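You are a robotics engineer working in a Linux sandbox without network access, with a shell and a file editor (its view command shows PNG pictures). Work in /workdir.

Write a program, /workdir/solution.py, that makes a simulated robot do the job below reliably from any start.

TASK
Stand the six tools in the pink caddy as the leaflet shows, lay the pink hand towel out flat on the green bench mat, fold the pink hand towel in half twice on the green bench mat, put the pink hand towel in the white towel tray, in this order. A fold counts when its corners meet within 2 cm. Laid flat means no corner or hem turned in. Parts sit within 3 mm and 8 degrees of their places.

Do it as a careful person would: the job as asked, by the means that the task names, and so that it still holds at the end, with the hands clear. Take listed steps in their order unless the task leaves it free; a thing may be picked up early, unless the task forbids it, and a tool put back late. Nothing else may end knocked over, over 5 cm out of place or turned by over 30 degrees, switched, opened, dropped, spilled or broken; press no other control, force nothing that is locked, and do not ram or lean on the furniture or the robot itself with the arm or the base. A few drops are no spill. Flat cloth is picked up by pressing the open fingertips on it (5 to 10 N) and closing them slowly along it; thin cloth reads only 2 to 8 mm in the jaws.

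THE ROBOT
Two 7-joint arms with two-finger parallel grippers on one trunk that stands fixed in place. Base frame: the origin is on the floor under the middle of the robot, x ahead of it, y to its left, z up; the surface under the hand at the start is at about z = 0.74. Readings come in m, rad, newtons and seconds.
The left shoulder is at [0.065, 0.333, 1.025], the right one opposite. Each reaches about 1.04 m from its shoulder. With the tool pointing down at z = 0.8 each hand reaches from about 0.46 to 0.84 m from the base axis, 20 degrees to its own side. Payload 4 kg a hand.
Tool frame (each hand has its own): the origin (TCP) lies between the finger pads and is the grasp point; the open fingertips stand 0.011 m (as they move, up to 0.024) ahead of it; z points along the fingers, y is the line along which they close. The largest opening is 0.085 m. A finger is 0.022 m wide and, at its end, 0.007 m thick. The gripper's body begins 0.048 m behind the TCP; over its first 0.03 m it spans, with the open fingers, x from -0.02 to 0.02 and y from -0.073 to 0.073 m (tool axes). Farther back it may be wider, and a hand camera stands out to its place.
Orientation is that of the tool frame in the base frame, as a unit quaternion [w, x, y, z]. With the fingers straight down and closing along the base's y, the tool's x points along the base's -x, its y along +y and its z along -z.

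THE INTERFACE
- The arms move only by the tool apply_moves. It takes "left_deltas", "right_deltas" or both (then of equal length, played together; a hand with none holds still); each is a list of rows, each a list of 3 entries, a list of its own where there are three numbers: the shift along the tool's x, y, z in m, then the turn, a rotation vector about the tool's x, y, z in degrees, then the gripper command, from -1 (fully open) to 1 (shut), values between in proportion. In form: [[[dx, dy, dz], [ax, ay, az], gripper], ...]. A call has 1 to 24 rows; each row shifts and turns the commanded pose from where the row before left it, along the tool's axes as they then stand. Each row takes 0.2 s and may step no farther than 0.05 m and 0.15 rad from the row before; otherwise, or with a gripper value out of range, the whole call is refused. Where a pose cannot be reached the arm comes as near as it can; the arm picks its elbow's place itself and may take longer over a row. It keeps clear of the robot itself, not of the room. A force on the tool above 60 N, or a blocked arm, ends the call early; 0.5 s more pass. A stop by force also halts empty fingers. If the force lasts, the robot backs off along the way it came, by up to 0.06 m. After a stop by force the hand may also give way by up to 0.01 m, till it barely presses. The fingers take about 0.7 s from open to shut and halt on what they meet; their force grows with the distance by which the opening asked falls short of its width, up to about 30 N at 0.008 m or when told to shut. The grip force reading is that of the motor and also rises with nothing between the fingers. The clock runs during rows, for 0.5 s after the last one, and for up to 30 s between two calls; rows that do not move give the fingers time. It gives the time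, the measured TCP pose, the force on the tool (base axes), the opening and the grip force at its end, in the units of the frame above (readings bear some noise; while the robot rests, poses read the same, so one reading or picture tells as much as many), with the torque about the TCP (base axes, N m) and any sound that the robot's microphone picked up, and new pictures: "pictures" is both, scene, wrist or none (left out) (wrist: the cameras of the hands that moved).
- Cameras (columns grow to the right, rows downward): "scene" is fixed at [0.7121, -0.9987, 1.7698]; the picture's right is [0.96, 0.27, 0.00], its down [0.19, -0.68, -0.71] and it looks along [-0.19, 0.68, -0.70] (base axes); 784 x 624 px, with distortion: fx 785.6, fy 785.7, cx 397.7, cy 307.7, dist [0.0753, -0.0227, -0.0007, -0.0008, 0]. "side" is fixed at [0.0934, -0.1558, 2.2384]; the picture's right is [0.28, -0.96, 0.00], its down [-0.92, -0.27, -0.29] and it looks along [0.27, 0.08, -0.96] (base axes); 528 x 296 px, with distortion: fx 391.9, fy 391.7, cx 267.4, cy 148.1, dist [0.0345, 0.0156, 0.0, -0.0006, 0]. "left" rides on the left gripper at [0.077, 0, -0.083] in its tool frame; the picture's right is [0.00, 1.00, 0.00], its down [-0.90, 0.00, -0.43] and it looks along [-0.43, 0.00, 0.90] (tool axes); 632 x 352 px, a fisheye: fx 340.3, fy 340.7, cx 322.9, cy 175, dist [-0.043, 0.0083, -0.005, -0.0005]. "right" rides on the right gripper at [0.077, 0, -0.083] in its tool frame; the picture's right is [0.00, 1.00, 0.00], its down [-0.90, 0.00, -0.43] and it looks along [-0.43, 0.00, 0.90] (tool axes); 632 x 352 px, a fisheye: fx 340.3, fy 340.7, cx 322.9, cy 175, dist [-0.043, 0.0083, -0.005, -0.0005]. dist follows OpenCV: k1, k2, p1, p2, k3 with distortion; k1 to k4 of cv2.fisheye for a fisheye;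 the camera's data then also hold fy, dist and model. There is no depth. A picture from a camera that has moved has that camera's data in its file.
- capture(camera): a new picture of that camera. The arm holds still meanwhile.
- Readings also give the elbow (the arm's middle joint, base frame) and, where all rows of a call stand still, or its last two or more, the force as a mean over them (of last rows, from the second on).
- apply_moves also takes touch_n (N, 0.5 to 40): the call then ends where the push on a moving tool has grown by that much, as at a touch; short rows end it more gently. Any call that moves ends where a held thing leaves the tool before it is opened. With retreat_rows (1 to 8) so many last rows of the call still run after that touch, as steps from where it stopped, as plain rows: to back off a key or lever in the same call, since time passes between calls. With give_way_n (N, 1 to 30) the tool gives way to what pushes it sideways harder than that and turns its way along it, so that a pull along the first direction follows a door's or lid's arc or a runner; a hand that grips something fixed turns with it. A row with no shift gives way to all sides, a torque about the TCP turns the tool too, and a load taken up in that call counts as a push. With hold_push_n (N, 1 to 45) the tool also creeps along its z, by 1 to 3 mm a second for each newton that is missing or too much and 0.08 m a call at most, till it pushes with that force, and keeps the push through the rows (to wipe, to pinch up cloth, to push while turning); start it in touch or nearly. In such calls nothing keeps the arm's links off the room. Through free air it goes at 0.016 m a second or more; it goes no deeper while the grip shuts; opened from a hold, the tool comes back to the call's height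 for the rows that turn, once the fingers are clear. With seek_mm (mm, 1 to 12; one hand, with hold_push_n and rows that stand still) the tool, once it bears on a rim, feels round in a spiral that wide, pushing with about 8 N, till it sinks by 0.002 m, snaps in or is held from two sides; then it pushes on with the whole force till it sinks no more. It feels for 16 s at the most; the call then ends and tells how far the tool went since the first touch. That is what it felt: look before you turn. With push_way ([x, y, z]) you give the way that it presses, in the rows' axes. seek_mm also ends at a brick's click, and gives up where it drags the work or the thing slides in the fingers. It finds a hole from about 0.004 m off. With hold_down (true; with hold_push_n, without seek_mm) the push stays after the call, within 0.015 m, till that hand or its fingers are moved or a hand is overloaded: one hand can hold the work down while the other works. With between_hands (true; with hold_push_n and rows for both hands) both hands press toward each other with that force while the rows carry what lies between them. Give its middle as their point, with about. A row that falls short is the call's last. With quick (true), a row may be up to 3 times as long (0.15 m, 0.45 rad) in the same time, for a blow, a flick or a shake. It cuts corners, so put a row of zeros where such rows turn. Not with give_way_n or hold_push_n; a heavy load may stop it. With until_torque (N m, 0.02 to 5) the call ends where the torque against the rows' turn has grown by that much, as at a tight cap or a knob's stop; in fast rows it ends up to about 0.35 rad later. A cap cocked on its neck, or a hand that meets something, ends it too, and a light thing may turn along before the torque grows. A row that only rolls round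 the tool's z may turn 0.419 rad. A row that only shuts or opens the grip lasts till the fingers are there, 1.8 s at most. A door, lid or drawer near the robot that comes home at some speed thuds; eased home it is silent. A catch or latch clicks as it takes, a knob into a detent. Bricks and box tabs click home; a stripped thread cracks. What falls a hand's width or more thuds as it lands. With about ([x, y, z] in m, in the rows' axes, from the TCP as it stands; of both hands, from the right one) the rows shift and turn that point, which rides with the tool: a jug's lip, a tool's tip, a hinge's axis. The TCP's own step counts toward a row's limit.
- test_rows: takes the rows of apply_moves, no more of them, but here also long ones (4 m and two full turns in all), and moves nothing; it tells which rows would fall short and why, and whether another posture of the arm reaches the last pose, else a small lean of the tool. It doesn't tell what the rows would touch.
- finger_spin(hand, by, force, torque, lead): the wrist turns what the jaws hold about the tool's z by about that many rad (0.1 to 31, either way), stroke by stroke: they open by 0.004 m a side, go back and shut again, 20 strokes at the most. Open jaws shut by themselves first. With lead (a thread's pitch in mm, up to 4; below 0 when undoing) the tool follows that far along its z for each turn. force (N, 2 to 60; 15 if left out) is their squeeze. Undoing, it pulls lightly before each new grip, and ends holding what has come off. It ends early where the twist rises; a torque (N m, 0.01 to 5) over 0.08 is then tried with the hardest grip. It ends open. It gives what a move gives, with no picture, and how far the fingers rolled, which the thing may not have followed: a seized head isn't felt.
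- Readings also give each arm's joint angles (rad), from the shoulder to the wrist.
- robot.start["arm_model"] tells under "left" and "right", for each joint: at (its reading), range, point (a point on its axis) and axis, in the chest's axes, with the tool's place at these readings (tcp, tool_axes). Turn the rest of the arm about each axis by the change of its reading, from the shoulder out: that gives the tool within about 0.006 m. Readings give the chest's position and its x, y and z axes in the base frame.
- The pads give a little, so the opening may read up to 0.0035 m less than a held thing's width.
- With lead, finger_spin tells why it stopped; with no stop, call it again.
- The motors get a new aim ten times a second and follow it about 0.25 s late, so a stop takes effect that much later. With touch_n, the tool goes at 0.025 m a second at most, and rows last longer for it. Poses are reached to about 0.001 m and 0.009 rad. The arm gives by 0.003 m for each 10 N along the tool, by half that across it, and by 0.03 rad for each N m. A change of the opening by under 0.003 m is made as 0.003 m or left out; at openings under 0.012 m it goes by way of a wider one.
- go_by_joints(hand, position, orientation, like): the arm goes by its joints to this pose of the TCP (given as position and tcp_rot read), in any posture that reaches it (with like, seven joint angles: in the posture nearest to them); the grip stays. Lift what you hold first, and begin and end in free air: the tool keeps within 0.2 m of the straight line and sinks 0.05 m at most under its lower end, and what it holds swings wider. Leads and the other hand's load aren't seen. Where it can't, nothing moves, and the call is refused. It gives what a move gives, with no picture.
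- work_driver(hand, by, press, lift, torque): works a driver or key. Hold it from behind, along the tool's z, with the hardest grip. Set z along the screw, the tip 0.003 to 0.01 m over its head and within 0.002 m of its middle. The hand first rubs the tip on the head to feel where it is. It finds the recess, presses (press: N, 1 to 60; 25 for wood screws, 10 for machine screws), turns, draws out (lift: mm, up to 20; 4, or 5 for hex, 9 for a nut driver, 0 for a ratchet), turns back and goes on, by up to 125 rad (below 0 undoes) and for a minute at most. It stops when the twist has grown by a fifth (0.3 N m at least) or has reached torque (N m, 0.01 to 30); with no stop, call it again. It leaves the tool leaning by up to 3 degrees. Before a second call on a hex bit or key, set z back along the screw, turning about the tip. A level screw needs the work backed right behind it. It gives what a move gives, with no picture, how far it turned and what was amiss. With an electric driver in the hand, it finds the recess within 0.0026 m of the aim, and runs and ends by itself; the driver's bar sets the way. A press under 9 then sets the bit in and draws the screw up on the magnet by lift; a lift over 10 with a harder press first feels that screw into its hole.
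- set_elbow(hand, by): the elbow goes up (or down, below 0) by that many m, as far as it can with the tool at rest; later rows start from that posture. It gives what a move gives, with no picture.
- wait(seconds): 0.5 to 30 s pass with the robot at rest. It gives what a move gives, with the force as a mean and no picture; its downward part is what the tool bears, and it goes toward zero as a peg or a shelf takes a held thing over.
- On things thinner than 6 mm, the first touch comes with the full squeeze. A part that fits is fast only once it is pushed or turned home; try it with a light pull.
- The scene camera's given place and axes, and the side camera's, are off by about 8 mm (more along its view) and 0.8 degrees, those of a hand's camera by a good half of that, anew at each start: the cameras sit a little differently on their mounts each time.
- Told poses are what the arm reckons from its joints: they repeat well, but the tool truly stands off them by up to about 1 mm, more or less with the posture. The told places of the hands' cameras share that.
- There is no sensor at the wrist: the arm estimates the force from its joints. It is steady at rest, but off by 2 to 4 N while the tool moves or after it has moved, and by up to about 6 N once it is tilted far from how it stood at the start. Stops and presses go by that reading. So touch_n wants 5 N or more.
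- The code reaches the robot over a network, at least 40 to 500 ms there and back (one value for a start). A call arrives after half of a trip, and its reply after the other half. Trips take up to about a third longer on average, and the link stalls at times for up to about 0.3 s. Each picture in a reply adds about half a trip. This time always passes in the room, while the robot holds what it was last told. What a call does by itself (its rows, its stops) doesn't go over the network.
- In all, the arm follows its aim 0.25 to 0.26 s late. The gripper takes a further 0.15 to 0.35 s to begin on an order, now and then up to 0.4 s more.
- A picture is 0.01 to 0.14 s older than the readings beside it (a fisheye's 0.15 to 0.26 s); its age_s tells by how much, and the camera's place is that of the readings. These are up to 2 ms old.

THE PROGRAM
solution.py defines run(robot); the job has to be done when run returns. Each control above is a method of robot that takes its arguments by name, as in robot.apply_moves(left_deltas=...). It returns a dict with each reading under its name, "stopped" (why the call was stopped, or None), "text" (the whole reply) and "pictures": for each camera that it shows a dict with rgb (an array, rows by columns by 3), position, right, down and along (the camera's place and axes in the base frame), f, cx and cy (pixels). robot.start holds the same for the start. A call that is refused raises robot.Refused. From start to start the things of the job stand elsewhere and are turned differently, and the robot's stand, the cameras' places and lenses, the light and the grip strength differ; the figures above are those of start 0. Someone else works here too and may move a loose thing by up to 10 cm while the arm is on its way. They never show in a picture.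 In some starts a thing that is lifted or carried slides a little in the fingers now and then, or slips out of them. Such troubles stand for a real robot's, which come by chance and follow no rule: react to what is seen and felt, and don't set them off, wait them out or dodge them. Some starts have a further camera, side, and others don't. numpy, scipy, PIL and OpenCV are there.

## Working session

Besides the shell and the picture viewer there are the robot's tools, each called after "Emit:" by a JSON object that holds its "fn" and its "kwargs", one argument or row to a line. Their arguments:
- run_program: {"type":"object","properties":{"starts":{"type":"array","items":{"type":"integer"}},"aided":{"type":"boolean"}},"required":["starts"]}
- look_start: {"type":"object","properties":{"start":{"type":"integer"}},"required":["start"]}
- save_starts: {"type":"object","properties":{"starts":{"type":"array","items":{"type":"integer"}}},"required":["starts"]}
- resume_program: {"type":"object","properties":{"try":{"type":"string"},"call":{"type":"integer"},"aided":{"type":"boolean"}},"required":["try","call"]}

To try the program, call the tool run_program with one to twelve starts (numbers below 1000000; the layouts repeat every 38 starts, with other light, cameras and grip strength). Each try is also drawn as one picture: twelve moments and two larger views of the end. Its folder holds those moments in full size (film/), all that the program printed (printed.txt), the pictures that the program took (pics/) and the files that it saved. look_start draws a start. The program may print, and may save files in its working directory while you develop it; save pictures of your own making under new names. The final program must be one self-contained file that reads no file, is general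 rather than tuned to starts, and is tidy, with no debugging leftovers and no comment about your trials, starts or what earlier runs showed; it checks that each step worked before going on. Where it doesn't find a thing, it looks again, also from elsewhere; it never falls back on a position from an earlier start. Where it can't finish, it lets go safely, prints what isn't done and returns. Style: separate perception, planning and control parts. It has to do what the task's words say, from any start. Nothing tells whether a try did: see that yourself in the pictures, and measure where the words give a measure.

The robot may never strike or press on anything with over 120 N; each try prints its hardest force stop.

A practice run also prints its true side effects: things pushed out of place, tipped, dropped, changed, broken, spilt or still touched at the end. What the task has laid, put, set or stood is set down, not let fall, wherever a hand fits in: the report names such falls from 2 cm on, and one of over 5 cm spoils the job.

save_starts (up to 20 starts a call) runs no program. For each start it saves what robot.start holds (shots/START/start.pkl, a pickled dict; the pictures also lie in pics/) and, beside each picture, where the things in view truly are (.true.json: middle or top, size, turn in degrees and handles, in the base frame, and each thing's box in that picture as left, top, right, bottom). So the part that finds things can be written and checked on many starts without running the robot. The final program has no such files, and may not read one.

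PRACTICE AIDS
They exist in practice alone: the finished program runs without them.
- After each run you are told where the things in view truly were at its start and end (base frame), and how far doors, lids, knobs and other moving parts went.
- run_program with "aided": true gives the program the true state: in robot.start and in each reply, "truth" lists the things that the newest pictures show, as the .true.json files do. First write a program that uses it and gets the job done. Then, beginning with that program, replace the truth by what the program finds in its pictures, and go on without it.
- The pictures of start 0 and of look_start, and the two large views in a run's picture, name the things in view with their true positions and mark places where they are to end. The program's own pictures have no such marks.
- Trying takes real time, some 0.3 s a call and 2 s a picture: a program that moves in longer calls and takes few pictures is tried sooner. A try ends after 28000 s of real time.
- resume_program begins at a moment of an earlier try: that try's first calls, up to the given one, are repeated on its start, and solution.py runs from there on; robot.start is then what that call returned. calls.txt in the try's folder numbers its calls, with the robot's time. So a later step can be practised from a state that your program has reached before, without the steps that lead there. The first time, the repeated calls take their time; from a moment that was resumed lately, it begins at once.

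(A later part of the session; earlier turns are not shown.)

```bash
cd /workdir; cat src/a_core.py src/b_model.py src/c_cam.py
```

```text
"""Fills the manicure caddy, then spreads the hand towel, folds it twice and puts it in the tray.

The file has four parts: models of the things, perception (pictures to poses), planning (poses to
grasps and arm postures) and control (moves, and the checked steps of the job).
"""
import functools
import itertools
import math
from dataclasses import dataclass, field

import cv2
import numpy as np
from scipy import ndimage
from scipy.optimize import least_squares
from scipy.spatial.transform import Rotation

# ======================================================================================
# Geometry
# ======================================================================================

HANDS = ("left", "right")
UP = np.array([0.0, 0.0, 1.0])
TOOL_DOWN = np.diag([-1.0, 1.0, -1.0])


def rot(axis, degrees):
    """Rotation matrix about 'x', 'y', 'z' or a vector."""
    if isinstance(axis, str):
        axis = np.eye(3)["xyz".index(axis)]
    return Rotation.from_rotvec(unit(axis) * math.radians(degrees)).as_matrix()


def unit(v):
    v = np.asarray(v, float)
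    return v / (np.linalg.norm(v, axis=-1, keepdims=True) + 1e-12)


def at_height(xy, z):
    xy = np.asarray(xy, float)[..., :2]
    return np.concatenate([xy, np.full(xy.shape[:-1] + (1,), z)], axis=-1)


def heading(v):
    return math.degrees(math.atan2(v[1], v[0]))


def direction(degrees):
    return np.array([math.cos(math.radians(degrees)), math.sin(math.radians(degrees))])


def wrap(degrees, period=360.0):
    return (degrees + period / 2) % period - period / 2


def hand_axes(yaw, pitch=0.0):
    """Fingers down, turned by yaw; a pitch above 0 points them toward the camera's side."""
    return rot("z", yaw) @ TOOL_DOWN @ rot("y", pitch)


class Pose:
    """A rigid placement: position p and axes R."""

    def __init__(self, p, R=None):
        self.p = np.array(p, float)
        self.R = np.eye(3) if R is None else np.array(R, float)

    def __matmul__(self, other):
        return Pose(self.p + self.R @ other.p, self.R @ other.R)

    def inverse(self):
        return Pose(-self.R.T @ self.p, self.R.T)

    def to_world(self, points):
        return np.asarray(points, float) @ self.R.T + self.p

    def to_local(self, points):
        return (np.asarray(points, float) - self.p) @ self.R

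    def shifted(self, by):
        return Pose(self.p + by, self.R)

    def raised(self, by):
        return self.shifted(UP * by)

    def nudged(self, twist):
        """Shifted by twist[:3] and turned by twist[3:], both along its own axes."""
        return self @ Pose(twist[:3], Rotation.from_rotvec(twist[3:]).as_matrix())

    def turn_to(self, other):
        return Rotation.from_matrix(self.R.T @ other.R).as_rotvec()

    def toward(self, other, share):
        turn = Rotation.from_rotvec(self.turn_to(other) * share).as_matrix()
        return Pose(self.p + (other.p - self.p) * share, self.R @ turn)

    @property
    def yaw(self):
        return heading(self.R[:, 0])


def upright(xy, z, yaw):
    return Pose(at_height(xy, z), rot("z", yaw))


class Setback(Exception):
    """A step did not work out."""


class NoWay(Setback):
    """A hand cannot get to a place; it has not moved."""



# ======================================================================================
# Models: the sizes and colours of the robot and of the things
# ======================================================================================

UPPER_ARM, FOREARM, TCP_TO_WRIST = 0.4208, 0.3144, 0.3095
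FULL_OPENING = 0.085
CAMERA_ON_HAND = np.array([0.077, 0.0, -0.083])
BENCH_Z = 0.74
TOWEL_LENGTH, TOWEL_WIDTH, CLOTH, FOLD_TOLERANCE = 0.357, 0.278, 0.003, 0.02
BOARD_FLOOR, CADDY_FLOOR, TRAY_FLOOR, SOCKET_DEPTH = 0.004, 0.012, 0.004, 0.028

# Ranges of hue (degrees), saturation and lightness (1 for the grey bench top).
COLOURS = {
    "mat": ((136, 172), (0.14, 0.6), (0.15, 1.7)),
    "towel": ((-36, -7), (0.25, 1.1), (0.1, 2.0)),
    "washed-out towel": ((-62, -22), (0.1, 0.34), (0.9, 2.0)),
    "caddy": ((-5, 20), (0.12, 0.42), (0.4, 2.2)),
    "wood": ((29, 46), (0.24, 0.64), (0.35, 1.8)),
    "amber": ((34.5, 52), (0.63, 1.1), (0.25, 1.9)),
    "orange": ((16, 33.5), (0.6, 1.1), (0.25, 1.9)),
    "purple": ((-102, -50), (0.28, 1.1), (0.05, 2.2)),
    "green": ((56, 128), (0.42, 1.1), (0.1, 1.0)),
    "teal": ((52, 178), (0.14, 0.75), (0.1, 0.9)),
    "glass": ((60, 205), (0.04, 0.16), (0.5, 2.0)),
    "bristle": ((-4, 29), (0.11, 0.55), (0.3, 1.8)),
    "black": (None, (-1.0, 1.1), (-1.0, 0.33)),
    "white": (None, (-1.0, 0.23), (0.55, 2.5)),
}


def ellipse(a, b, count=20):
    t = np.arange(count) * 2 * math.pi / count
    return np.c_[a * np.cos(t), b * np.sin(t)]


def circle(diameter):
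    return ellipse(diameter / 2, diameter / 2)


def rounded_box(length, width, radius, count=4):
    corners = []
    for k, signs in enumerate([(1, 1), (-1, 1), (-1, -1), (1, -1)]):
        centre = np.array(signs) * [length / 2 - radius, width / 2 - radius]
        corners += [centre + radius * direction(90 * k + t) for t in np.linspace(0, 90, count)]
    return np.array(corners)


def box(length, width):
    return np.array([(1, 1), (-1, 1), (-1, -1), (1, -1)]) * [length / 2, width / 2]


def hexagon(across_flats):
    return np.array([across_flats / math.sqrt(3) * direction(30 + 60 * k) for k in range(6)])


def triangle(to_side, to_tip):
    """An even triangle with cut tips; one tip points along +y."""
    half = (2 * to_side - to_tip) / math.sqrt(3)
    return np.array([to_tip * direction(t) + side * half * direction(t + 90)
                     for t in (90, 210, 330) for side in (-1, 1)])


def points_along(starts, ends, spacing):
    """Evenly spread points on straight edges, and the edges' directions there."""
    counts = np.maximum(1, np.round(np.linalg.norm(ends - starts, axis=1) / spacing)).astype(int)
    edge = np.repeat(np.arange(len(counts)), counts)
    share = (np.arange(len(edge)) - np.repeat(np.cumsum(counts) - counts, counts) + 0.5) / counts[edge]
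    return starts[edge] + share[:, None] * (ends - starts)[edge], unit(ends - starts)[edge]


class Solid:
    """A convex piece of one colour: a section raised from z0 to z1, at the top scaled and shifted."""

    def __init__(self, colour, section, z0, z1, taper=1.0, lean=(0.0, 0.0)):
        self.colour, self.section, self.z0, self.z1 = colour, section, z0, z1
        low, high = at_height(section, z0), at_height(section * taper + lean, z1)
        n = len(section)
        side = unit(np.cross(np.roll(low, -1, axis=0) - low, high - low))
        self.normals = np.vstack([side, -UP, UP])
        self.offsets = np.r_[(side * low).sum(axis=1), -z0, z1]
        self.corners = np.r_[low, high]
        self.centre = self.corners.mean(axis=0)
        index = np.arange(n)
        self.starts = np.r_[low, high, low]
        self.ends = np.r_[np.roll(low, -1, axis=0), np.roll(high, -1, axis=0), high]
        self.faces = np.c_[np.r_[index, index, index], np.r_[[n] * n, [n + 1] * n, np.roll(index, 1)]]

    def outline(self, eye, spacing):
        """Points and directions along the edges that bound the piece as seen from the eye."""
        facing = self.normals @ eye > self.offsets
        edges = facing[self.faces[:, 0]] != facing[self.faces[:, 1]]
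        return points_along(self.starts[edges], self.ends[edges], spacing)

    def creases(self, eye, spacing):
        """Points and directions along the edges between two sides that are both turned to the eye."""
        facing = self.normals @ unit((eye - self.centre) * [1, 1, 0]) > 0.35
        edges = facing[self.faces].all(axis=1)
        return points_along(self.starts[edges], self.ends[edges], spacing)

    def hides(self, eye, points, swell=0.0):
        """Which of the points have the piece between them and the eye."""
        start = self.normals @ eye - self.offsets - swell
        rate = (points - eye) @ self.normals.T
        with np.errstate(divide="ignore", invalid="ignore"):
            t = -start / rate
        enter = np.where(rate < 0, t, -np.inf).max(axis=-1)
        leave = np.where(rate >= 0, t, np.inf).min(axis=-1)
        return (enter < leave) & (enter < 1) & (leave > 0)

    def gaps(self, points):
        """How far each point is outside the piece, at the least; below 0 inside."""
        return (points @ self.normals.T - self.offsets).max(axis=-1)


def block(x, y, z, lean=(0.0, 0.0)):
    """A box between the given pairs of bounds."""
    return Solid(None, box(np.ptp(x), np.ptp(y)) + [np.mean(x), np.mean(y)], min(z), max(z), lean=lean)


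@dataclass(eq=False)
class Shape:
    """A thing in its own frame: the origin under its middle, z up."""
    name: str
    solids: list
    holes: list = field(default_factory=list)
    spacing: float = 0.002

    @property
    def height(self):
        return max(solid.z1 for solid in self.solids)

    @property
    def footprint(self):
        return self.solids[0].section

    def wireframe(self):
        """Points on all edges, one for each small cell of space that they pass."""
        points = np.vstack([np.r_[solid.corners, points_along(solid.starts, solid.ends, 0.008)[0]]
                            for solid in self.solids])
        return points[np.unique(np.round(points / 0.005), axis=0, return_index=True)[1]]

    def gaps(self, points):
        return np.min([solid.gaps(points) for solid in self.solids], axis=0)

    def hides(self, eye, points, swell=0.0):
        return np.any([solid.hides(eye, points, swell) for solid in self.solids], axis=0)


@dataclass(eq=False)
class Tool(Shape):
    """A tool, with its sockets and how it is gripped.

    It looks the same again after a turn by its symmetry. Flats are the turns of the hand against
    it at which the pads meet faces; at the turn lying_flat they close level when it lies on its
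    side. The fingertips come down to grip_height above its foot, or when it lies to lying_height,
    and it gives by up to squash. Creased is a piece whose sides show different shades.
    """
    hole: np.ndarray = None
    in_caddy: float = 0.0
    in_board: float = 0.0
    symmetry: int = 360
    flats: tuple = (0,)
    lying_flat: int = 0
    grip_height: float = 0.0
    lying_height: float = None
    squash: float = 0.0037
    creased: Solid = None


ROUND = 30
PEN_SECTION = triangle(0.0055, 0.0101)
BRUSH_HANDLE = Solid("black", hexagon(0.018), 0, 0.058)

# In the order of the leaflet's steps.
TOOLS = [
    Tool("almond oil bottle",
         [Solid("amber", circle(0.026), 0, 0.042), Solid("amber", circle(0.026), 0.042, 0.047, 0.7),
          Solid("amber", circle(0.016), 0.047, 0.08)],
         hole=circle(0.0272), in_caddy=-0.095, in_board=0.0205, symmetry=ROUND, flats=tuple(range(0, 180, ROUND)),
         grip_height=0.051),
    Tool("shine block", [Solid("purple", box(0.024, 0.024), 0, 0.09)],
         hole=box(0.0252, 0.0252), in_caddy=-0.055, in_board=0.1015, symmetry=90, flats=(0, 90),
         grip_height=0.054, squash=0.008),
    Tool("dusting brush",
         [BRUSH_HANDLE, Solid("amber", circle(0.017), 0.058, 0.068),
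          Solid("bristle", circle(0.016), 0.068, 0.087, 1.75), Solid("bristle", circle(0.028), 0.087, 0.098, 0.7)],
         hole=hexagon(0.0192), in_caddy=0.0175, in_board=-0.103, symmetry=60, flats=tuple(range(0, 180, 30)),
         lying_flat=30, grip_height=0.07, lying_height=0.031, creased=BRUSH_HANDLE),
    Tool("glass nail file",
         [Solid("teal", box(0.016, 0.004), 0, 0.048), Solid("glass", box(0.016, 0.004), 0.048, 0.124)],
         hole=box(0.0172, 0.0052), in_caddy=-0.0175, in_board=0.0615, symmetry=180, lying_flat=90, grip_height=0.07),
    Tool("balm stick",
         [Solid("green", ellipse(0.013, 0.008), 0, 0.046), Solid("white", ellipse(0.013, 0.008), 0.046, 0.074)],
         hole=ellipse(0.0136, 0.0086), in_caddy=0.095, in_board=-0.0605, symmetry=180, lying_flat=90,
         grip_height=0.043),
    Tool("corrector pen", [Solid("orange", PEN_SECTION, 0, 0.078), Solid("white", PEN_SECTION, 0.078, 0.112)],
         hole=triangle(0.0061, 0.0107), in_caddy=0.055, in_board=-0.02, symmetry=120, flats=(0, 60, 120),
         lying_flat=90, grip_height=0.062),
]
CADDY = Shape("caddy", [Solid("caddy", rounded_box(0.24, 0.07, 0.011), 0, 0.04)],
              [at_height(tool.hole + [tool.in_caddy, 0], 0.039) for tool in TOOLS], 0.005)
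BOARD = Shape("parts board", [Solid("wood", rounded_box(0.246, 0.08, 0.008), 0, 0.024)],
              [at_height(tool.hole + [tool.in_board, 0], 0.0235) for tool in TOOLS], 0.005)
MAT = Shape("bench mat", [Solid("mat", rounded_box(0.42, 0.40, 0.02), -0.001, 0)], spacing=0.008)
TRAY = Shape("towel tray", [Solid("white", rounded_box(0.215, 0.265, 0.02), 0, 0.03)], spacing=0.008)

# The fixed furniture, and the space in which the leaflet may stand, in the mat's frame.
BENCH_FRONT = -0.238
FURNITURE = Shape("furniture", [block((-1.0, 1.0), (0.62, 0.7), (-0.7, 1.5)),
                                block((0.245, 0.6), (-0.7, 0.7), (0.62, 1.5))])
LEAFLET_SPACE = Shape("leaflet", [block((0.175, 0.4), (-0.28, 0.36), (0, 0.27), lean=(0.1, 0))])
ROBOT_STAND = Shape("stand", [block((-0.3, 0.14), (-0.6, 0.6), (0.5, 0.875))])


def socket(tool, holder, holder_pose):
    """Where the tool stands in the caddy or in the board."""
    return holder_pose @ Pose([tool.in_caddy, 0, CADDY_FLOOR] if holder is CADDY else [tool.in_board, 0, BOARD_FLOOR])


def lying(tool, foot_xy, bearing):
    """The tool on its side on the bench, its top toward the bearing."""
    R = rot("z", bearing) @ rot("y", 90) @ rot("z", -tool.lying_flat)
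    return Pose(at_height(foot_xy, BENCH_Z - (tool.solids[0].corners @ R[2]).min()), R)


def fingertip_reach(opening):
    """How far the fingertips stand ahead of the TCP."""
    return 0.024 - 0.013 * (opening / FULL_OPENING) ** 2.4


def gripper(opening):
    return gripper_opened_by(round(max(opening, 0.0) * 1000))


@functools.cache
def gripper_opened_by(millimetres):
    """Fingers, their links, body, wrist and camera, in the tool frame."""
    half, tip = millimetres / 2000, fingertip_reach(millimetres / 1000)
    solids = []
    for side in (-1, 1):
        solids += [block((-0.011, 0.011), (side * half, side * (half + 0.008)), (tip - 0.018, tip)),
                   block((-0.011, 0.011), (side * half, side * (half + 0.015)), (tip - 0.04, tip - 0.018)),
                   block((-0.02, 0.02), (side * (half + 0.004), side * (half + 0.03)), (-0.048, tip - 0.04))]
    span = min(0.073, half + 0.052)
    return Shape("gripper", solids + [
        block((-0.02, 0.02), (-span, span), (-0.11, -0.048)),
        Solid(None, ellipse(0.046, 0.046, 8), -0.24, -0.078),
        block((-0.055, 0), (-0.017, 0.017), (-0.125, -0.082)),
        block((0.04, 0.102), (-0.015, 0.015), (-0.125, -0.075)),
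        block((0.03, 0.082), (-0.047, 0.047), (-0.175, -0.13))])


# ======================================================================================
# Perception
# ======================================================================================


def grey_of(rgb, known=None):
    """The logarithm of the colour that the grey bench top has in a picture.

    With the grey that the same camera showed before, only the brightness is found anew.
    """
    pixels = np.log(cv2.blur(rgb, (5, 5))[::4, ::4].reshape(-1, 3) + 6.0)
    pixels = pixels[pixels.mean(axis=1) > 4.2]
    grey = np.full(3, 5.1) if known is None else known
    for width in (0.25, 0.1, 0.05) if known is None else (0.06,):
        plain = pixels[np.ptp(pixels - grey, axis=1) < width]
        if len(plain) > 600:
            cast = np.median(plain - plain.mean(axis=1, keepdims=True), axis=0) if known is None else grey
            grey = cast - cast.mean() + np.median(plain.mean(axis=1))
    return grey


def ramp(value, low, high, soft):
    return np.clip((value - low) / soft + 0.5, 0, 1) * np.clip((high - value) / soft + 0.5, 0, 1)


def colour_match(tones, colour):
    """How well (0 to 1) the tones, as View.tones gives them, fit a named colour."""
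    (hue, saturation, light), (hues, saturations, lights) = tones, COLOURS[colour]
    match = ramp(light, *lights, 0.06) * ramp(saturation, *saturations, 0.03)
    if hues:
        half = (hues[1] - hues[0]) / 2
        match = match * ramp(wrap(hue - hues[0] - half), -half, half, 3.0)
    return match.astype(np.float32)


def sample(image, pixels):
    """Bilinear lookup at any array of pixel positions; 0 outside the picture."""
    flat = np.asarray(pixels, np.float32).reshape(-1, 2)
    grid = np.resize(flat, (len(flat) // 1024 + 1, 1024, 2))
    values = cv2.remap(image, grid, None, cv2.INTER_LINEAR).reshape((-1,) + image.shape[2:])
    return values[:len(flat)].reshape(np.shape(pixels)[:-1] + image.shape[2:])


class View:
    """One picture with its camera model."""

    def __init__(self, picture, mount_error=None, known_grey=None):
        self.rgb = np.ascontiguousarray(picture["rgb"], np.uint8)
        self.image = cv2.GaussianBlur(self.rgb.astype(np.float32), (0, 0), 0.7)
        self.grey = grey_of(self.rgb, known_grey)
        self.image_tones = self.tones(self.image)
        self.usable = np.ones(self.rgb.shape[:2], np.float32)
        self.matches = {}
        u, _, v = np.linalg.svd(np.array([picture["right"], picture["down"], picture["along"]], float).T)
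        self.told = Pose(picture["position"], u @ v)
        self.pose = self.told if mount_error is None else self.told.nudged(mount_error)
        self.focal = np.array([picture["f"], picture.get("fy", picture["f"])], float)
        self.centre = np.array([picture["cx"], picture["cy"]], float)
        self.dist = np.array(picture.get("dist", np.zeros(5)), float)
        self.fisheye = picture.get("model") == "fisheye"

    def tones(self, colours):
        """Hue (degrees), saturation and lightness, with the camera's colour cast taken out."""
        red, green, blue = np.moveaxis((colours + 6.0) * np.exp(-self.grey).astype(np.float32), -1, 0)
        light = np.maximum(np.maximum(red, green), blue)
        hue = np.degrees(np.arctan2(math.sqrt(3) * (green - blue), 2 * red - green - blue))
        return hue, (light - np.minimum(np.minimum(red, green), blue)) / (light + 0.03), light

    def match(self, colour):
        if colour not in self.matches:
            self.matches[colour] = colour_match(self.image_tones, colour) * self.usable
        return self.matches[colour]

    def blank_out(self, solids, pose, border):
        """Marks what these solids cover, and so many pixels around, as not to be used."""
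        for solid in solids:
            hull = cv2.convexHull(np.round(self.project(pose.to_world(solid.corners))).astype(np.int32))
            cv2.fillConvexPoly(self.usable, hull, 0.0)
            cv2.polylines(self.usable, [hull], True, 0.0, 2 * border)
        self.matches = {}

    def project(self, points, pose=None):
        X, k = (pose or self.pose).to_local(points), self.dist
        if self.fisheye:
            r = np.hypot(X[..., 0], X[..., 1]) + 1e-12
            t = np.minimum(np.arctan2(r, X[..., 2]), 1.5)
            t2 = t * t
            xy = X[..., :2] * (t * (1 + t2 * (k[0] + t2 * (k[1] + t2 * (k[2] + t2 * k[3])))) / r)[..., None]
        else:
            x, y = np.moveaxis(np.clip(X[..., :2] / np.maximum(X[..., 2:], 1e-3), -1.5, 1.5), -1, 0)
            r2 = x * x + y * y
            gain = 1 + r2 * (k[0] + r2 * (k[1] + r2 * k[4]))
            xy = np.stack([x * gain + 2 * k[2] * x * y + k[3] * (r2 + 2 * x * x),
                           y * gain + 2 * k[3] * x * y + k[2] * (r2 + 2 * y * y)], axis=-1)
        return xy * self.focal + self.centre

    def shows(self, colour, points):
        return sample(self.match(colour), self.project(points))

    def covers(self, points):
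        return sample(self.usable, self.project(points))
```

```bash
cd /workdir; cat src/c_fit.py src/c_find.py src/c_towel.py
```

```text
# ---------------------------------------------------------------- fitting models to edges


@dataclass
class Sighting:
    """One thing in one view: where it is thought to be, and what may stand before it."""
    view: View
    shape: Shape
    pose: Pose
    others: dict = field(default_factory=dict)
    camera: Pose = None


def in_sight(points, eye, things, swell=0.0):
    """Which of the points are hidden by none of the things (shapes with their poses)."""
    shown = np.ones(len(points), bool)
    for shape, pose in things.items():
        shown &= ~shape.hides(pose.to_local(eye), pose.to_local(points), swell)
    return shown


def expected_edges(sighting):
    """The visible edges of a thing: points, directions, colour, a point on their inner side, and kind."""
    shape, pose, camera = sighting.shape, sighting.pose, sighting.camera or sighting.view.pose
    eye = pose.to_local(camera.p)
    edges = []
    lines = [(solid, solid.outline(eye, shape.spacing), "outline") for solid in shape.solids]
    if getattr(shape, "creased", None):
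        lines.append((shape.creased, shape.creased.creases(eye, shape.spacing / 2), "crease"))
    for solid, (points, along), kind in lines:
        shown = in_sight(pose.to_world(points), camera.p, sighting.others, 0.0005)
        for other in shape.solids:
            if other is not solid:
                shown &= ~other.hides(eye, points, -0.0004)
        edges.append((points[shown], along[shown], solid.colour, solid.centre, kind))
    for rim in shape.holes:
        points, along = points_along(rim, np.roll(rim, -1, axis=0), 0.002)
        shown = in_sight(pose.to_world(points), camera.p, sighting.others, 0.0015)
        edges.append((points[shown], along[shown], shape.solids[0].colour, rim.mean(axis=0), "hole"))
    return [edge for edge in edges if len(edge[0])]


def measure_edges(sighting, reach):
    """Seeks each expected edge point across its edge, up to reach pixels away.

    Gives the points in the thing's frame, their normals in the picture, where along these each
    was found, and how clearly (0 to 1).
    """
    view, pose = sighting.view, sighting.pose
    steps = np.arange(-reach - 2.5, reach + 2.51, 0.5)
    found = [(np.zeros((0, 3)), np.zeros((0, 2)), np.zeros(0), np.zeros(0))]
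    for points, along, colour, middle, kind in expected_edges(sighting):
        pixels = view.project(pose.to_world(points), sighting.camera)
        tangent = unit(view.project(pose.to_world(points + 1e-4 * along), sighting.camera) - pixels)
        normal = tangent[:, ::-1] * [1, -1]
        inward = view.project(pose.to_world(points + 0.01 * (middle - points)), sighting.camera) - pixels
        normal *= np.where(((normal * inward).sum(axis=1) > 0) == (kind == "hole"), 1, -1)[:, None]
        keep = np.min([sample(view.usable, pixels + t * normal) for t in (-3, 3)], axis=0) > 0.99
        if not keep.any():
            continue
        points, pixels, tangent, normal = points[keep], pixels[keep], tangent[keep], normal[keep]
        line = pixels[:, None] + steps[:, None] * normal[:, None]
        profile = np.mean([sample(view.image, line + t * tangent[:, None]) for t in (-1, 0, 1)], axis=0)
        change = profile[:, 6:-4] - profile[:, 4:-6]
        level = profile[:, :-10].mean(axis=-1) + profile[:, 10:].mean(axis=-1) + 30
        match = colour_match(view.tones(profile), colour)
        if kind == "hole":
            slope, gate = np.maximum(-change.mean(axis=-1), 0), match[:, :-10]
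        elif kind == "crease":
            slope, gate = np.linalg.norm(change, axis=-1), match[:, :-10] * match[:, 10:]
        else:
            slope, gate = np.linalg.norm(change, axis=-1), match[:, :-10] * (1 - match[:, 10:])
        peak = slope >= ndimage.maximum_filter1d(slope, 3, axis=1, mode="constant", cval=np.inf)
        clarity = np.minimum(slope / level / 0.02, 4.0) * gate * peak
        best = np.argmax(clarity * np.exp(-0.5 * (steps[5:-5] / reach) ** 2), axis=1).clip(1, slope.shape[1] - 2)
        rows = np.arange(len(best))
        before, top, after = (slope[rows, best + k] for k in (-1, 0, 1))
        offset = steps[5:-5][best] + 0.25 * np.clip((after - before) / (2 * top - before - after + 1e-6), -1, 1)
        found.append((points, normal, (pixels * normal).sum(axis=1) + offset, np.minimum(clarity[rows, best], 1.0)))
    return [np.concatenate(column) for column in zip(*found)]


@dataclass
class Fit:
    """The unknowns that were found, and how many edge points were expected and were met."""
    values: np.ndarray
    expected: int
    met: int

    @property
    def share(self):
        return self.met / max(self.expected, 1)


def fit_edges(sightings_for, leeway, reaches=(8, 5, 3, 2)):
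    """Finds the unknowns (zero give or take leeway) that lay the expected edges on the seen ones."""
    leeway = np.array(leeway, float)
    x = np.zeros(len(leeway))
    for reach in reaches:
        measured = [measure_edges(sighting, reach) for sighting in sightings_for(x * leeway)]
        clarity = np.concatenate([m[3] for m in measured])

        def misfit(x):
            return np.concatenate([(s.view.project(s.pose.to_world(points), s.camera) * normal).sum(axis=1) - place
                                   for s, (points, normal, place, _) in zip(sightings_for(x * leeway), measured)])

        error = misfit(x)
        J = np.array([(misfit(x + 1e-3 * e) - error) / 1e-3 for e in np.eye(len(x))]).T
        step = np.zeros(len(x))
        for scale in np.geomspace(reach, max(0.5, reach / 5), 6):
            weight = clarity / (1 + ((error + J @ step) / scale) ** 2) ** 2
            step = -np.linalg.solve(J.T @ (J * weight[:, None]) + np.eye(len(x)), J.T @ (weight * error) + x)
        x = x + step
    return Fit(x * leeway, len(error), int(((np.abs(error + J @ step) < 1.2) & (clarity > 0.3)).sum()))


def slid(pose, values):
    """The pose after a shift (x, y) and a turn in the bench's plane."""
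    return Pose(pose.p + [values[0], values[1], 0], rot("z", math.degrees(values[2])) @ pose.R)


def without(things, *shapes):
    return {shape: pose for shape, pose in things.items() if shape not in shapes and shape is not MAT}


def track(shape, pose, views, things, reaches=(8, 5, 3, 2), leeway=(0.004, 0.004, 0.1)):
    """Refines the pose of a thing on the bench. Gives the pose and the fit."""
    others = without(things, shape)
    if isinstance(shape, Tool) and shape.symmetry == ROUND and pose.R[2, 2] > 0.9:
        leeway = (leeway[0], leeway[1], 1e-4)
    fit = fit_edges(lambda x: [Sighting(view, shape, slid(pose, x), others) for view in views], leeway, reaches)
    return slid(pose, fit.values), fit


def calibrate(views, things, loose, reaches=(14, 10, 7, 5, 3, 2, 2)):
    """Finds how a camera sits off its told place, from the edges of caddy and mat.

    The poses of the loose things are found along with it. Gives the error, these poses and the fit.
    """
    def poses(x):
        return {shape: slid(things[shape], x[6 + 3 * k:]) for k, shape in enumerate(loose)}

    def sightings(x):
        placed = {**things, **poses(x)}
        return [Sighting(view, shape, placed[shape], without(things, shape), view.told.nudged(x[:6]))
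                for view in views for shape in (CADDY, MAT)]

    fit = fit_edges(sightings, [0.005] * 3 + [0.01] * 3 + [value for shape in loose for value in (0.01, 0.01, 1e-4 if shape is MAT else 0.03)], reaches)
    return fit.values[:6], poses(fit.values), fit


# ---------------------------------------------------------------- finding things


class Chart:
    """A grid over a part of the bench; rows run along x, columns along y."""

    def __init__(self, low, high, cell):
        self.low, self.cell = np.array(low[:2], float), cell
        self.xy = np.moveaxis(np.mgrid[low[0]:high[0]:cell, low[1]:high[1]:cell], 0, -1)

    def index(self, xy):
        """Column and row of places on the bench."""
        return ((np.asarray(xy)[..., :2] - self.low) / self.cell)[..., ::-1]

    def place(self, index):
        return self.low + np.asarray(index, float)[..., ::-1] * self.cell

    def shows(self, views, colours, z):
        points = at_height(self.xy, z)
        return np.max([view.shows(colour, points) for view in views for colour in colours], axis=0)


def bench_chart(mat, cell):
    return Chart(mat.p[:2] + [BENCH_FRONT - 0.02, -0.75], mat.p[:2] + [0.26, 0.63], cell)


def off_footprint(shape, pose, xy):
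    """How far places on the bench lie outside an upright thing's footprint; below 0 inside."""
    solid = shape.solids[0]
    return (pose.to_local(at_height(xy, 0.0))[..., :2] @ solid.normals[:-2, :2].T - solid.offsets[:-2]).max(axis=-1)


def best_stamp(shape, evidence, chart, yaws, band, ring):
    """Where the footprint has most evidence in a band inside its rim and least in a ring outside.

    Gives the pose and the difference of the two means.
    """
    count = math.ceil((np.linalg.norm(shape.footprint, axis=1).max() + ring) / chart.cell)
    stamp = np.moveaxis(np.mgrid[-count:count + 1, -count:count + 1], 0, -1) * chart.cell
    best = (None, -np.inf)
    for yaw in yaws:
        depth = off_footprint(shape, upright((0, 0), 0, yaw), stamp)
        inside, outside = ramp(depth, -band, 0, chart.cell), ramp(depth, 0, ring, chart.cell)
        kernel = (inside / inside.sum() - outside / outside.sum()).astype(np.float32)
        score = cv2.filter2D(evidence.astype(np.float32), -1, kernel, borderType=cv2.BORDER_CONSTANT)
        cell = np.unravel_index(score.argmax(), score.shape)
        if score[cell] > best[1]:
            best = (upright(chart.xy[cell], BENCH_Z, yaw), float(score[cell]))
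    return best


def find_mat(views):
    chart = Chart((0.0, -0.8), (1.2, 0.8), 0.005)
    pose, score = best_stamp(MAT, chart.shows(views, ("mat", "towel"), BENCH_Z), chart, [0], 0.06, 0.04)
    return pose if score > 0.2 else None


def find_holder(shape, views, things):
    """The caddy or the board; its holes tell which way round it stands."""
    chart = bench_chart(things[MAT], 0.004)
    evidence = chart.shows(views, [shape.solids[0].colour], BENCH_Z + 0.7 * shape.height)
    pose, score = best_stamp(shape, evidence, chart, range(0, 180, 4), 0.025, 0.02)
    if score < 0.25:
        return None
    fits = [track(shape, pose @ Pose(np.zeros(3), rot("z", turn)), views, things, (12, 8, 5, 3, 2), (0.01, 0.01, 0.1))
            for turn in (0, 180)]
    pose, fit = max(fits, key=lambda found: found[1].met)
    return pose if fit.share > 0.25 else None


def find_tray(view, mat):
    """The tray, by the thin bright line of its rim."""
    chart = bench_chart(mat, 0.0025)
    _, saturation, light = view.image_tones
    ridge = cv2.morphologyEx(np.log(light), cv2.MORPH_TOPHAT, np.ones((7, 7), np.uint8))
    ridge = np.minimum(ridge / 0.1, 1.0) * (saturation < 0.15) * (light > 0.7) * view.usable
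    evidence = sample(ridge.astype(np.float32), view.project(at_height(chart.xy, BENCH_Z + TRAY.height)))
    pose, score = best_stamp(TRAY, evidence, chart, np.arange(-90, 90, 1.5), 0.004, 0.012)
    return pose if score > 0.25 else None


def likeness(tool, feet, axis, views):
    """How well the views show a tool with its foot at each of these places and its top along the axis."""
    score = {solid.colour: np.zeros(len(feet)) for solid in tool.solids}
    count = {solid.colour: np.zeros(len(feet)) for solid in tool.solids}
    for view in views:
        front = view.pose.p - feet - axis * tool.height / 2
        front = unit(front - (front @ axis)[:, None] * axis)
        side = np.cross(axis, front)
        for solid in tool.solids:
            near, far = solid.offsets[:-2].min(), np.linalg.norm(solid.corners[:, :2], axis=1).max() + 0.004
            probes = [(feet + z * axis + near * front, [feet + z * axis + sign * far * side for sign in (-1, 1)], 1)
                      for z in np.arange(solid.z0 + 0.004, solid.z1, 0.008)]
            if solid is tool.solids[-1]:
                top = feet + tool.height * axis
                probes.append((top, [top - far * front + 0.003 * axis], 3))
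            for inside, outside, weight in probes:
                beside = 0 if solid.colour == "white" else np.mean([view.shows(solid.colour, p) for p in outside], axis=0)
                score[solid.colour] += weight * view.shows(solid.colour, inside) * (1 - 0.7 * beside)
                count[solid.colour] += weight * view.covers(inside)
    shares = [score[colour] / (count[colour] + 1) for colour in score]
    return (np.mean(shares, axis=0) + np.min(shares, axis=0)) / 2


def tool_guesses(tool, views, things):
    """Poses worth a closer look: in either socket, standing loose, lying."""
    guesses = [socket(tool, holder, things[holder]) for holder in (BOARD, CADDY) if holder in things]
    xy = bench_chart(things[MAT], 0.003).xy.reshape(-1, 2)
    key = [solid for solid in tool.solids if solid.colour != "white"][-1]
    stances = [[upright((0, 0), BENCH_Z, 0)], [lying(tool, (0, 0), bearing) for bearing in range(0, 360, 12)]]
    for poses in stances:
        spots = at_height(xy, poses[0].to_world(key.centre)[2])
        spots = spots[np.mean([view.shows(key.colour, spots) for view in views], axis=0) > 0.55 - 0.1 * min(len(views), 3)]
        spots = spots[::len(spots) * len(poses) // 20000 + 1]
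        if len(spots):
            feet = [spots - pose.R @ key.centre for pose in poses]
            scores = np.array([likeness(tool, f, pose.R[:, 2], views) for f, pose in zip(feet, poses)])
            k, i = np.unravel_index(scores.argmax(), scores.shape)
            turns = [0] if len(poses) > 1 else range(0, tool.symmetry, ROUND if tool.symmetry == ROUND else tool.symmetry // 8)
            if scores[k, i] > 0.2:
                guesses += [Pose(feet[k][i], poses[k].R @ rot("z", turn)) for turn in turns]
    return guesses


def stands(pose):
    return pose.R[2, 2] > 0.9


def find_tool(tool, views, things):
    """The pose of a tool that the views bear out best, or None."""
    best, most = None, 0.0
    for guess in tool_guesses(tool, views, things):
        in_socket = stands(guess) and guess.p[2] > BENCH_Z + BOARD_FLOOR / 2
        pose, fit = track(tool, guess, views, things, leeway=(0.001, 0.001, 0.01) if in_socket else (0.005, 0.005, 0.2))
        if in_socket:
            possible = np.linalg.norm(pose.p - guess.p) < 0.005
        else:
            possible = not stands(pose) or all(off_footprint(holder, things[holder], pose.p) > 0
                                               for holder in (BOARD, CADDY) if holder in things)
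        colours = likeness(tool, pose.p[None], pose.R[:, 2], views)[0]
        score = colours * fit.share * math.sqrt(fit.met)
        if possible and fit.met >= 20 and fit.share > 0.25 and colours > 0.2 and score > most:
            best, most = pose, score
    return best


def find_held(tool, held, hand, view, tipped):
    """How a tool sits in the hand that gripped it as held; None if the view does not show it there.

    It may have slid along its length, or tipped between the pads. Both are read from the order of
    its colours along its middle line.
    """
    rays = (hand @ held).to_world(np.outer(np.arange(-0.06, tool.height + 0.04, 0.0005), UP))
    rays = rays[view.covers(rays) > 0.5]
    shown = {solid.colour: view.shows(solid.colour, rays) for solid in tool.solids}
    background = 1 - np.max([shown[colour] for colour in shown if colour not in ("white", "glass")], axis=0)
    far = view.pose.p + 3 * (rays - view.pose.p)
    pivot = Pose(held.to_world(UP * (tool.grip_height + 0.012)))

    def agreement(slide, tip):
        pose = pivot @ Pose(np.zeros(3), rot("y", tip)) @ pivot.inverse() @ held @ Pose(-slide * UP)
        eye, ends = (hand @ pose).to_local(view.pose.p), (hand @ pose).to_local(far)
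        match, covered = background.copy(), np.zeros(len(rays), bool)
        for solid in tool.solids:
            hit = solid.hides(eye, ends)
            match[hit], covered = shown[solid.colour][hit], covered | hit
        return match.sum() - (12 if tipped else 100) * (tip != 0) - 100 * abs(slide), match[covered].sum() / (covered.sum() + 1), pose

    _, share, pose = max(itertools.starmap(agreement, itertools.product(np.arange(-0.008, 0.032, 0.001), range(-20, 21))),
                         key=lambda found: found[0])
    return pose if share > 0.4 else None


# ---------------------------------------------------------------- the towel's outline

OUTLINE_STEP = 0.002
TOWEL_COLOURS = ("towel", "washed-out towel")


def towel_outline(views, mat, z=BENCH_Z + CLOTH):
    """The outline of the towel from above, counterclockwise in even steps, or None."""
    chart = bench_chart(mat, 0.001)
    mask = cv2.GaussianBlur(chart.shows(views, TOWEL_COLOURS, z), (0, 0), 1.0) > 0.5
    contours, _ = cv2.findContours(mask.astype(np.uint8), cv2.RETR_EXTERNAL, cv2.CHAIN_APPROX_NONE)
    if not contours:
        return None
    outline = ndimage.gaussian_filter1d(chart.place(max(contours, key=cv2.contourArea)[:, 0]), 1.5, axis=0, mode="wrap")
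    if abs(area_of(outline)) < 0.004:
        return None
    outline = np.r_[outline, outline[:1]][::int(np.sign(area_of(outline)))]
    along = np.r_[0, np.cumsum(np.linalg.norm(np.diff(outline, axis=0), axis=1))]
    steps = np.arange(0, along[-1], OUTLINE_STEP)
    return np.stack([np.interp(steps, along, outline[:, k]) for k in range(2)], axis=1)


def edge_offset(view, points, outward, z):
    """How far outward of the points the towel ends, or None where the view does not show it."""
    steps = np.arange(-0.035, 0.035, 0.0005)
    lines = at_height(points[:, None] + steps[:, None] * outward, z)
    towel = np.max([view.shows(colour, lines) for colour in TOWEL_COLOURS], axis=0)
    inside, outside = (ndimage.uniform_filter1d(share, 8, axis=1) for share in (towel, view.covers(lines) - towel))
    clarity = inside[:, :-8] + outside[:, 8:]
    found = steps[4:-4][clarity.argmax(axis=1)][clarity.max(axis=1) > 1.6]
    return float(np.median(found)) if len(found) >= 4 else None


def corner_offset(view, corner, endward, sideward, inset, z):
    """How far a corner of the towel lies from where it is expected, or None.

    The end's edge is measured about the inset from the side, the side's edge near the corner.
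    """
    spread = np.linspace(-1, 1, 17)[:, None]
    beyond = edge_offset(view, corner - (inset + 0.01 + 0.02 * spread) * sideward, endward, z)
    if beyond is None:
        return None
    beside = edge_offset(view, corner + (beyond - 0.035 + 0.025 * spread) * endward, sideward, z)
    return None if beside is None else beyond * endward + beside * sideward


def cross(a, b):
    return a[..., 0] * b[..., 1] - a[..., 1] * b[..., 0]


def area_of(outline):
    return cross(outline, np.roll(outline, -1, axis=0)).sum() / 2


def seen_whole(outline, view):
    """Whether the view shows the bench all round the outline."""
    outward = unit(np.roll(outline, -3, axis=0) - np.roll(outline, 3, axis=0))[:, ::-1] * [1, -1]
    return (view.covers(at_height(outline + 0.005 * outward, BENCH_Z)) < 0.5).sum() < 3


def heap_of(outline):
    """The crumpled towel as a thing to keep clear of: its shape and pose."""
    middle = outline.mean(axis=0)
    hull = cv2.convexHull((outline - middle).astype(np.float32))
    section = cv2.approxPolyDP(hull, 0.005, True)[:, 0].astype(float)
    return Shape("towel", [Solid("towel", section, 0, 0.05)]), upright(middle, BENCH_Z, 0)


@dataclass(eq=False)
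class Tip:
    """A point of the outline that stands out, and the headings in which the outline comes and goes."""
    point: np.ndarray
    coming: float
    going: float

    @property
    def angle(self):
        return 180 - wrap(self.going - self.coming)

    @property
    def outward(self):
        return self.coming + wrap(self.going - self.coming) / 2 - 90


def tips_of(outline):
    def ahead(steps):
        return np.roll(outline, -steps, axis=0)

    before, after = unit(outline - ahead(-10)), unit(ahead(10) - outline)
    turn = np.degrees(np.arctan2(cross(before, after), (before * after).sum(axis=1)))
    peaks = np.flatnonzero((turn >= ndimage.maximum_filter1d(turn, 21, mode="wrap")) & (turn > 30))
    return [Tip(outline[k], heading(ahead(-3)[k] - ahead(-16)[k]), heading(ahead(16)[k] - ahead(3)[k])) for k in peaks]


class Sheet:
    """The four-sided figure that fits an outline: its corners, counterclockwise, and how well it fits."""

    def __init__(self, outline):
        self.outline = outline
        corners = cv2.boxPoints(cv2.minAreaRect((outline * 1000).astype(np.float32))).astype(float) / 1000
        self.corners = corners[::int(np.sign(area_of(corners)))]
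        for _ in range(3):
            depths = self.depths(outline)
            nearest = np.abs(depths).argmin(axis=1)
            lines = [self.side_line(k, outline[nearest == k]) for k in range(4)]
            self.corners = np.array([p + u * cross(q - p, v) / cross(u, v)
                                     for (p, u), (q, v) in zip(lines[-1:] + lines, lines)])
        self.dent = np.abs(self.depths(outline).min(axis=1)).max()
        self.bluntness = np.linalg.norm(self.corners[:, None] - outline, axis=-1).min(axis=1)

    @property
    def edges(self):
        return np.roll(self.corners, -1, axis=0) - self.corners

    @property
    def sides(self):
        return np.linalg.norm(self.edges, axis=1)

    @property
    def middle(self):
        return self.corners.mean(axis=0)

    def depths(self, points):
        """How far inside each of the sides the points lie."""
        return cross(unit(self.edges), points[:, None] - self.corners)

    def side_line(self, k, points):
        """A point on the line that fits the points of a side, and its direction."""
        along = unit(self.edges[k])
        if len(points) < 15:
            return self.corners[k], along
        vx, vy, x, y = cv2.fitLine((points * 1000).astype(np.float32), cv2.DIST_HUBER, 1.0, 0.01, 0.01).ravel()
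        fitted = np.array([vx, vy], float)
        return np.array([x, y], float) / 1000, fitted if abs(fitted @ along) > 0.9 else along

    def toward(self, bearing):
        """The number of the side that faces most nearly this way."""
        return int(cross(direction(bearing), unit(self.edges)).argmax())

    def misfit(self, length, width):
        """How far the sides are, at most, from those of such a rectangle."""
        return min(np.abs(self.sides - np.tile(pair, 2)).max() for pair in ((length, width), (width, length)))

    def is_flat(self):
        return (self.misfit(TOWEL_LENGTH, TOWEL_WIDTH) < 0.01 and self.bluntness.max() < 0.008 and self.dent < 0.008
                and area_of(self.outline) > 0.97 * TOWEL_LENGTH * TOWEL_WIDTH)

    def is_folded(self, times):
        """Whether the figure is that of the towel after so many folds."""
        length, width = (TOWEL_WIDTH + 0.004, TOWEL_LENGTH / 2) if times == 1 else (TOWEL_LENGTH / 2, TOWEL_WIDTH / 2 + 0.005)
        return self.misfit(length, width) < 0.006 + 0.008 * times and max(self.dent, self.bluntness.max()) < 0.004 + 0.007 * times


def log_brightness(view, points, z):
    return sample(np.log(view.image.sum(axis=-1) + 10).astype(np.float32), view.project(at_height(points, z)))


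def has_flap(view, sheet, z):
    """Whether edges show in the middle of the towel, as those of a corner that is turned in."""
    chart = Chart(sheet.corners.min(axis=0), sheet.corners.max(axis=0), 0.001)
    edges = ndimage.gaussian_gradient_magnitude(log_brightness(view, chart.xy, z), 1.2) > 0.028
    return (sheet.depths(chart.xy[edges]).min(axis=1, initial=1.0) > 0.035).sum() > 30


def corner_spread(view, sheet, open_way, hem_way, z):
    """How far apart the corners of the twice folded towel lie, measured toward its open edge.

    The top layer ends at the innermost drop in brightness. The bottom one is hidden, but the two are one piece.
    """
    k = sheet.toward(open_way)
    at_end = (sheet.edges[k] @ direction(hem_way)) > 0
    corner, crease = sheet.corners[[(k + 1) % 4, (k + 2) % 4] if at_end else [k, k - 1]]
    outward, inward = unit(corner - crease), unit(sheet.edges[k]) * (-1 if at_end else 1)
    steps, depth = np.arange(-0.05, -0.004, 0.001), np.linalg.norm(corner - crease)
    lines = corner + np.arange(0.008, 0.04, 0.001)[:, None, None] * inward + steps[:, None] * outward
    drop = -ndimage.gaussian_filter(log_brightness(view, lines, z), (2.5, 1.2), order=(0, 1))
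    peaks = (drop > 0.011) & (drop >= ndimage.maximum_filter1d(drop, 5, axis=1))
    top = -np.median(np.where(peaks.any(axis=1), steps[peaks.argmax(axis=1)], 0.0))
    return top + max(0.0, 1.7 * (depth - top - TOWEL_WIDTH / 2))
```

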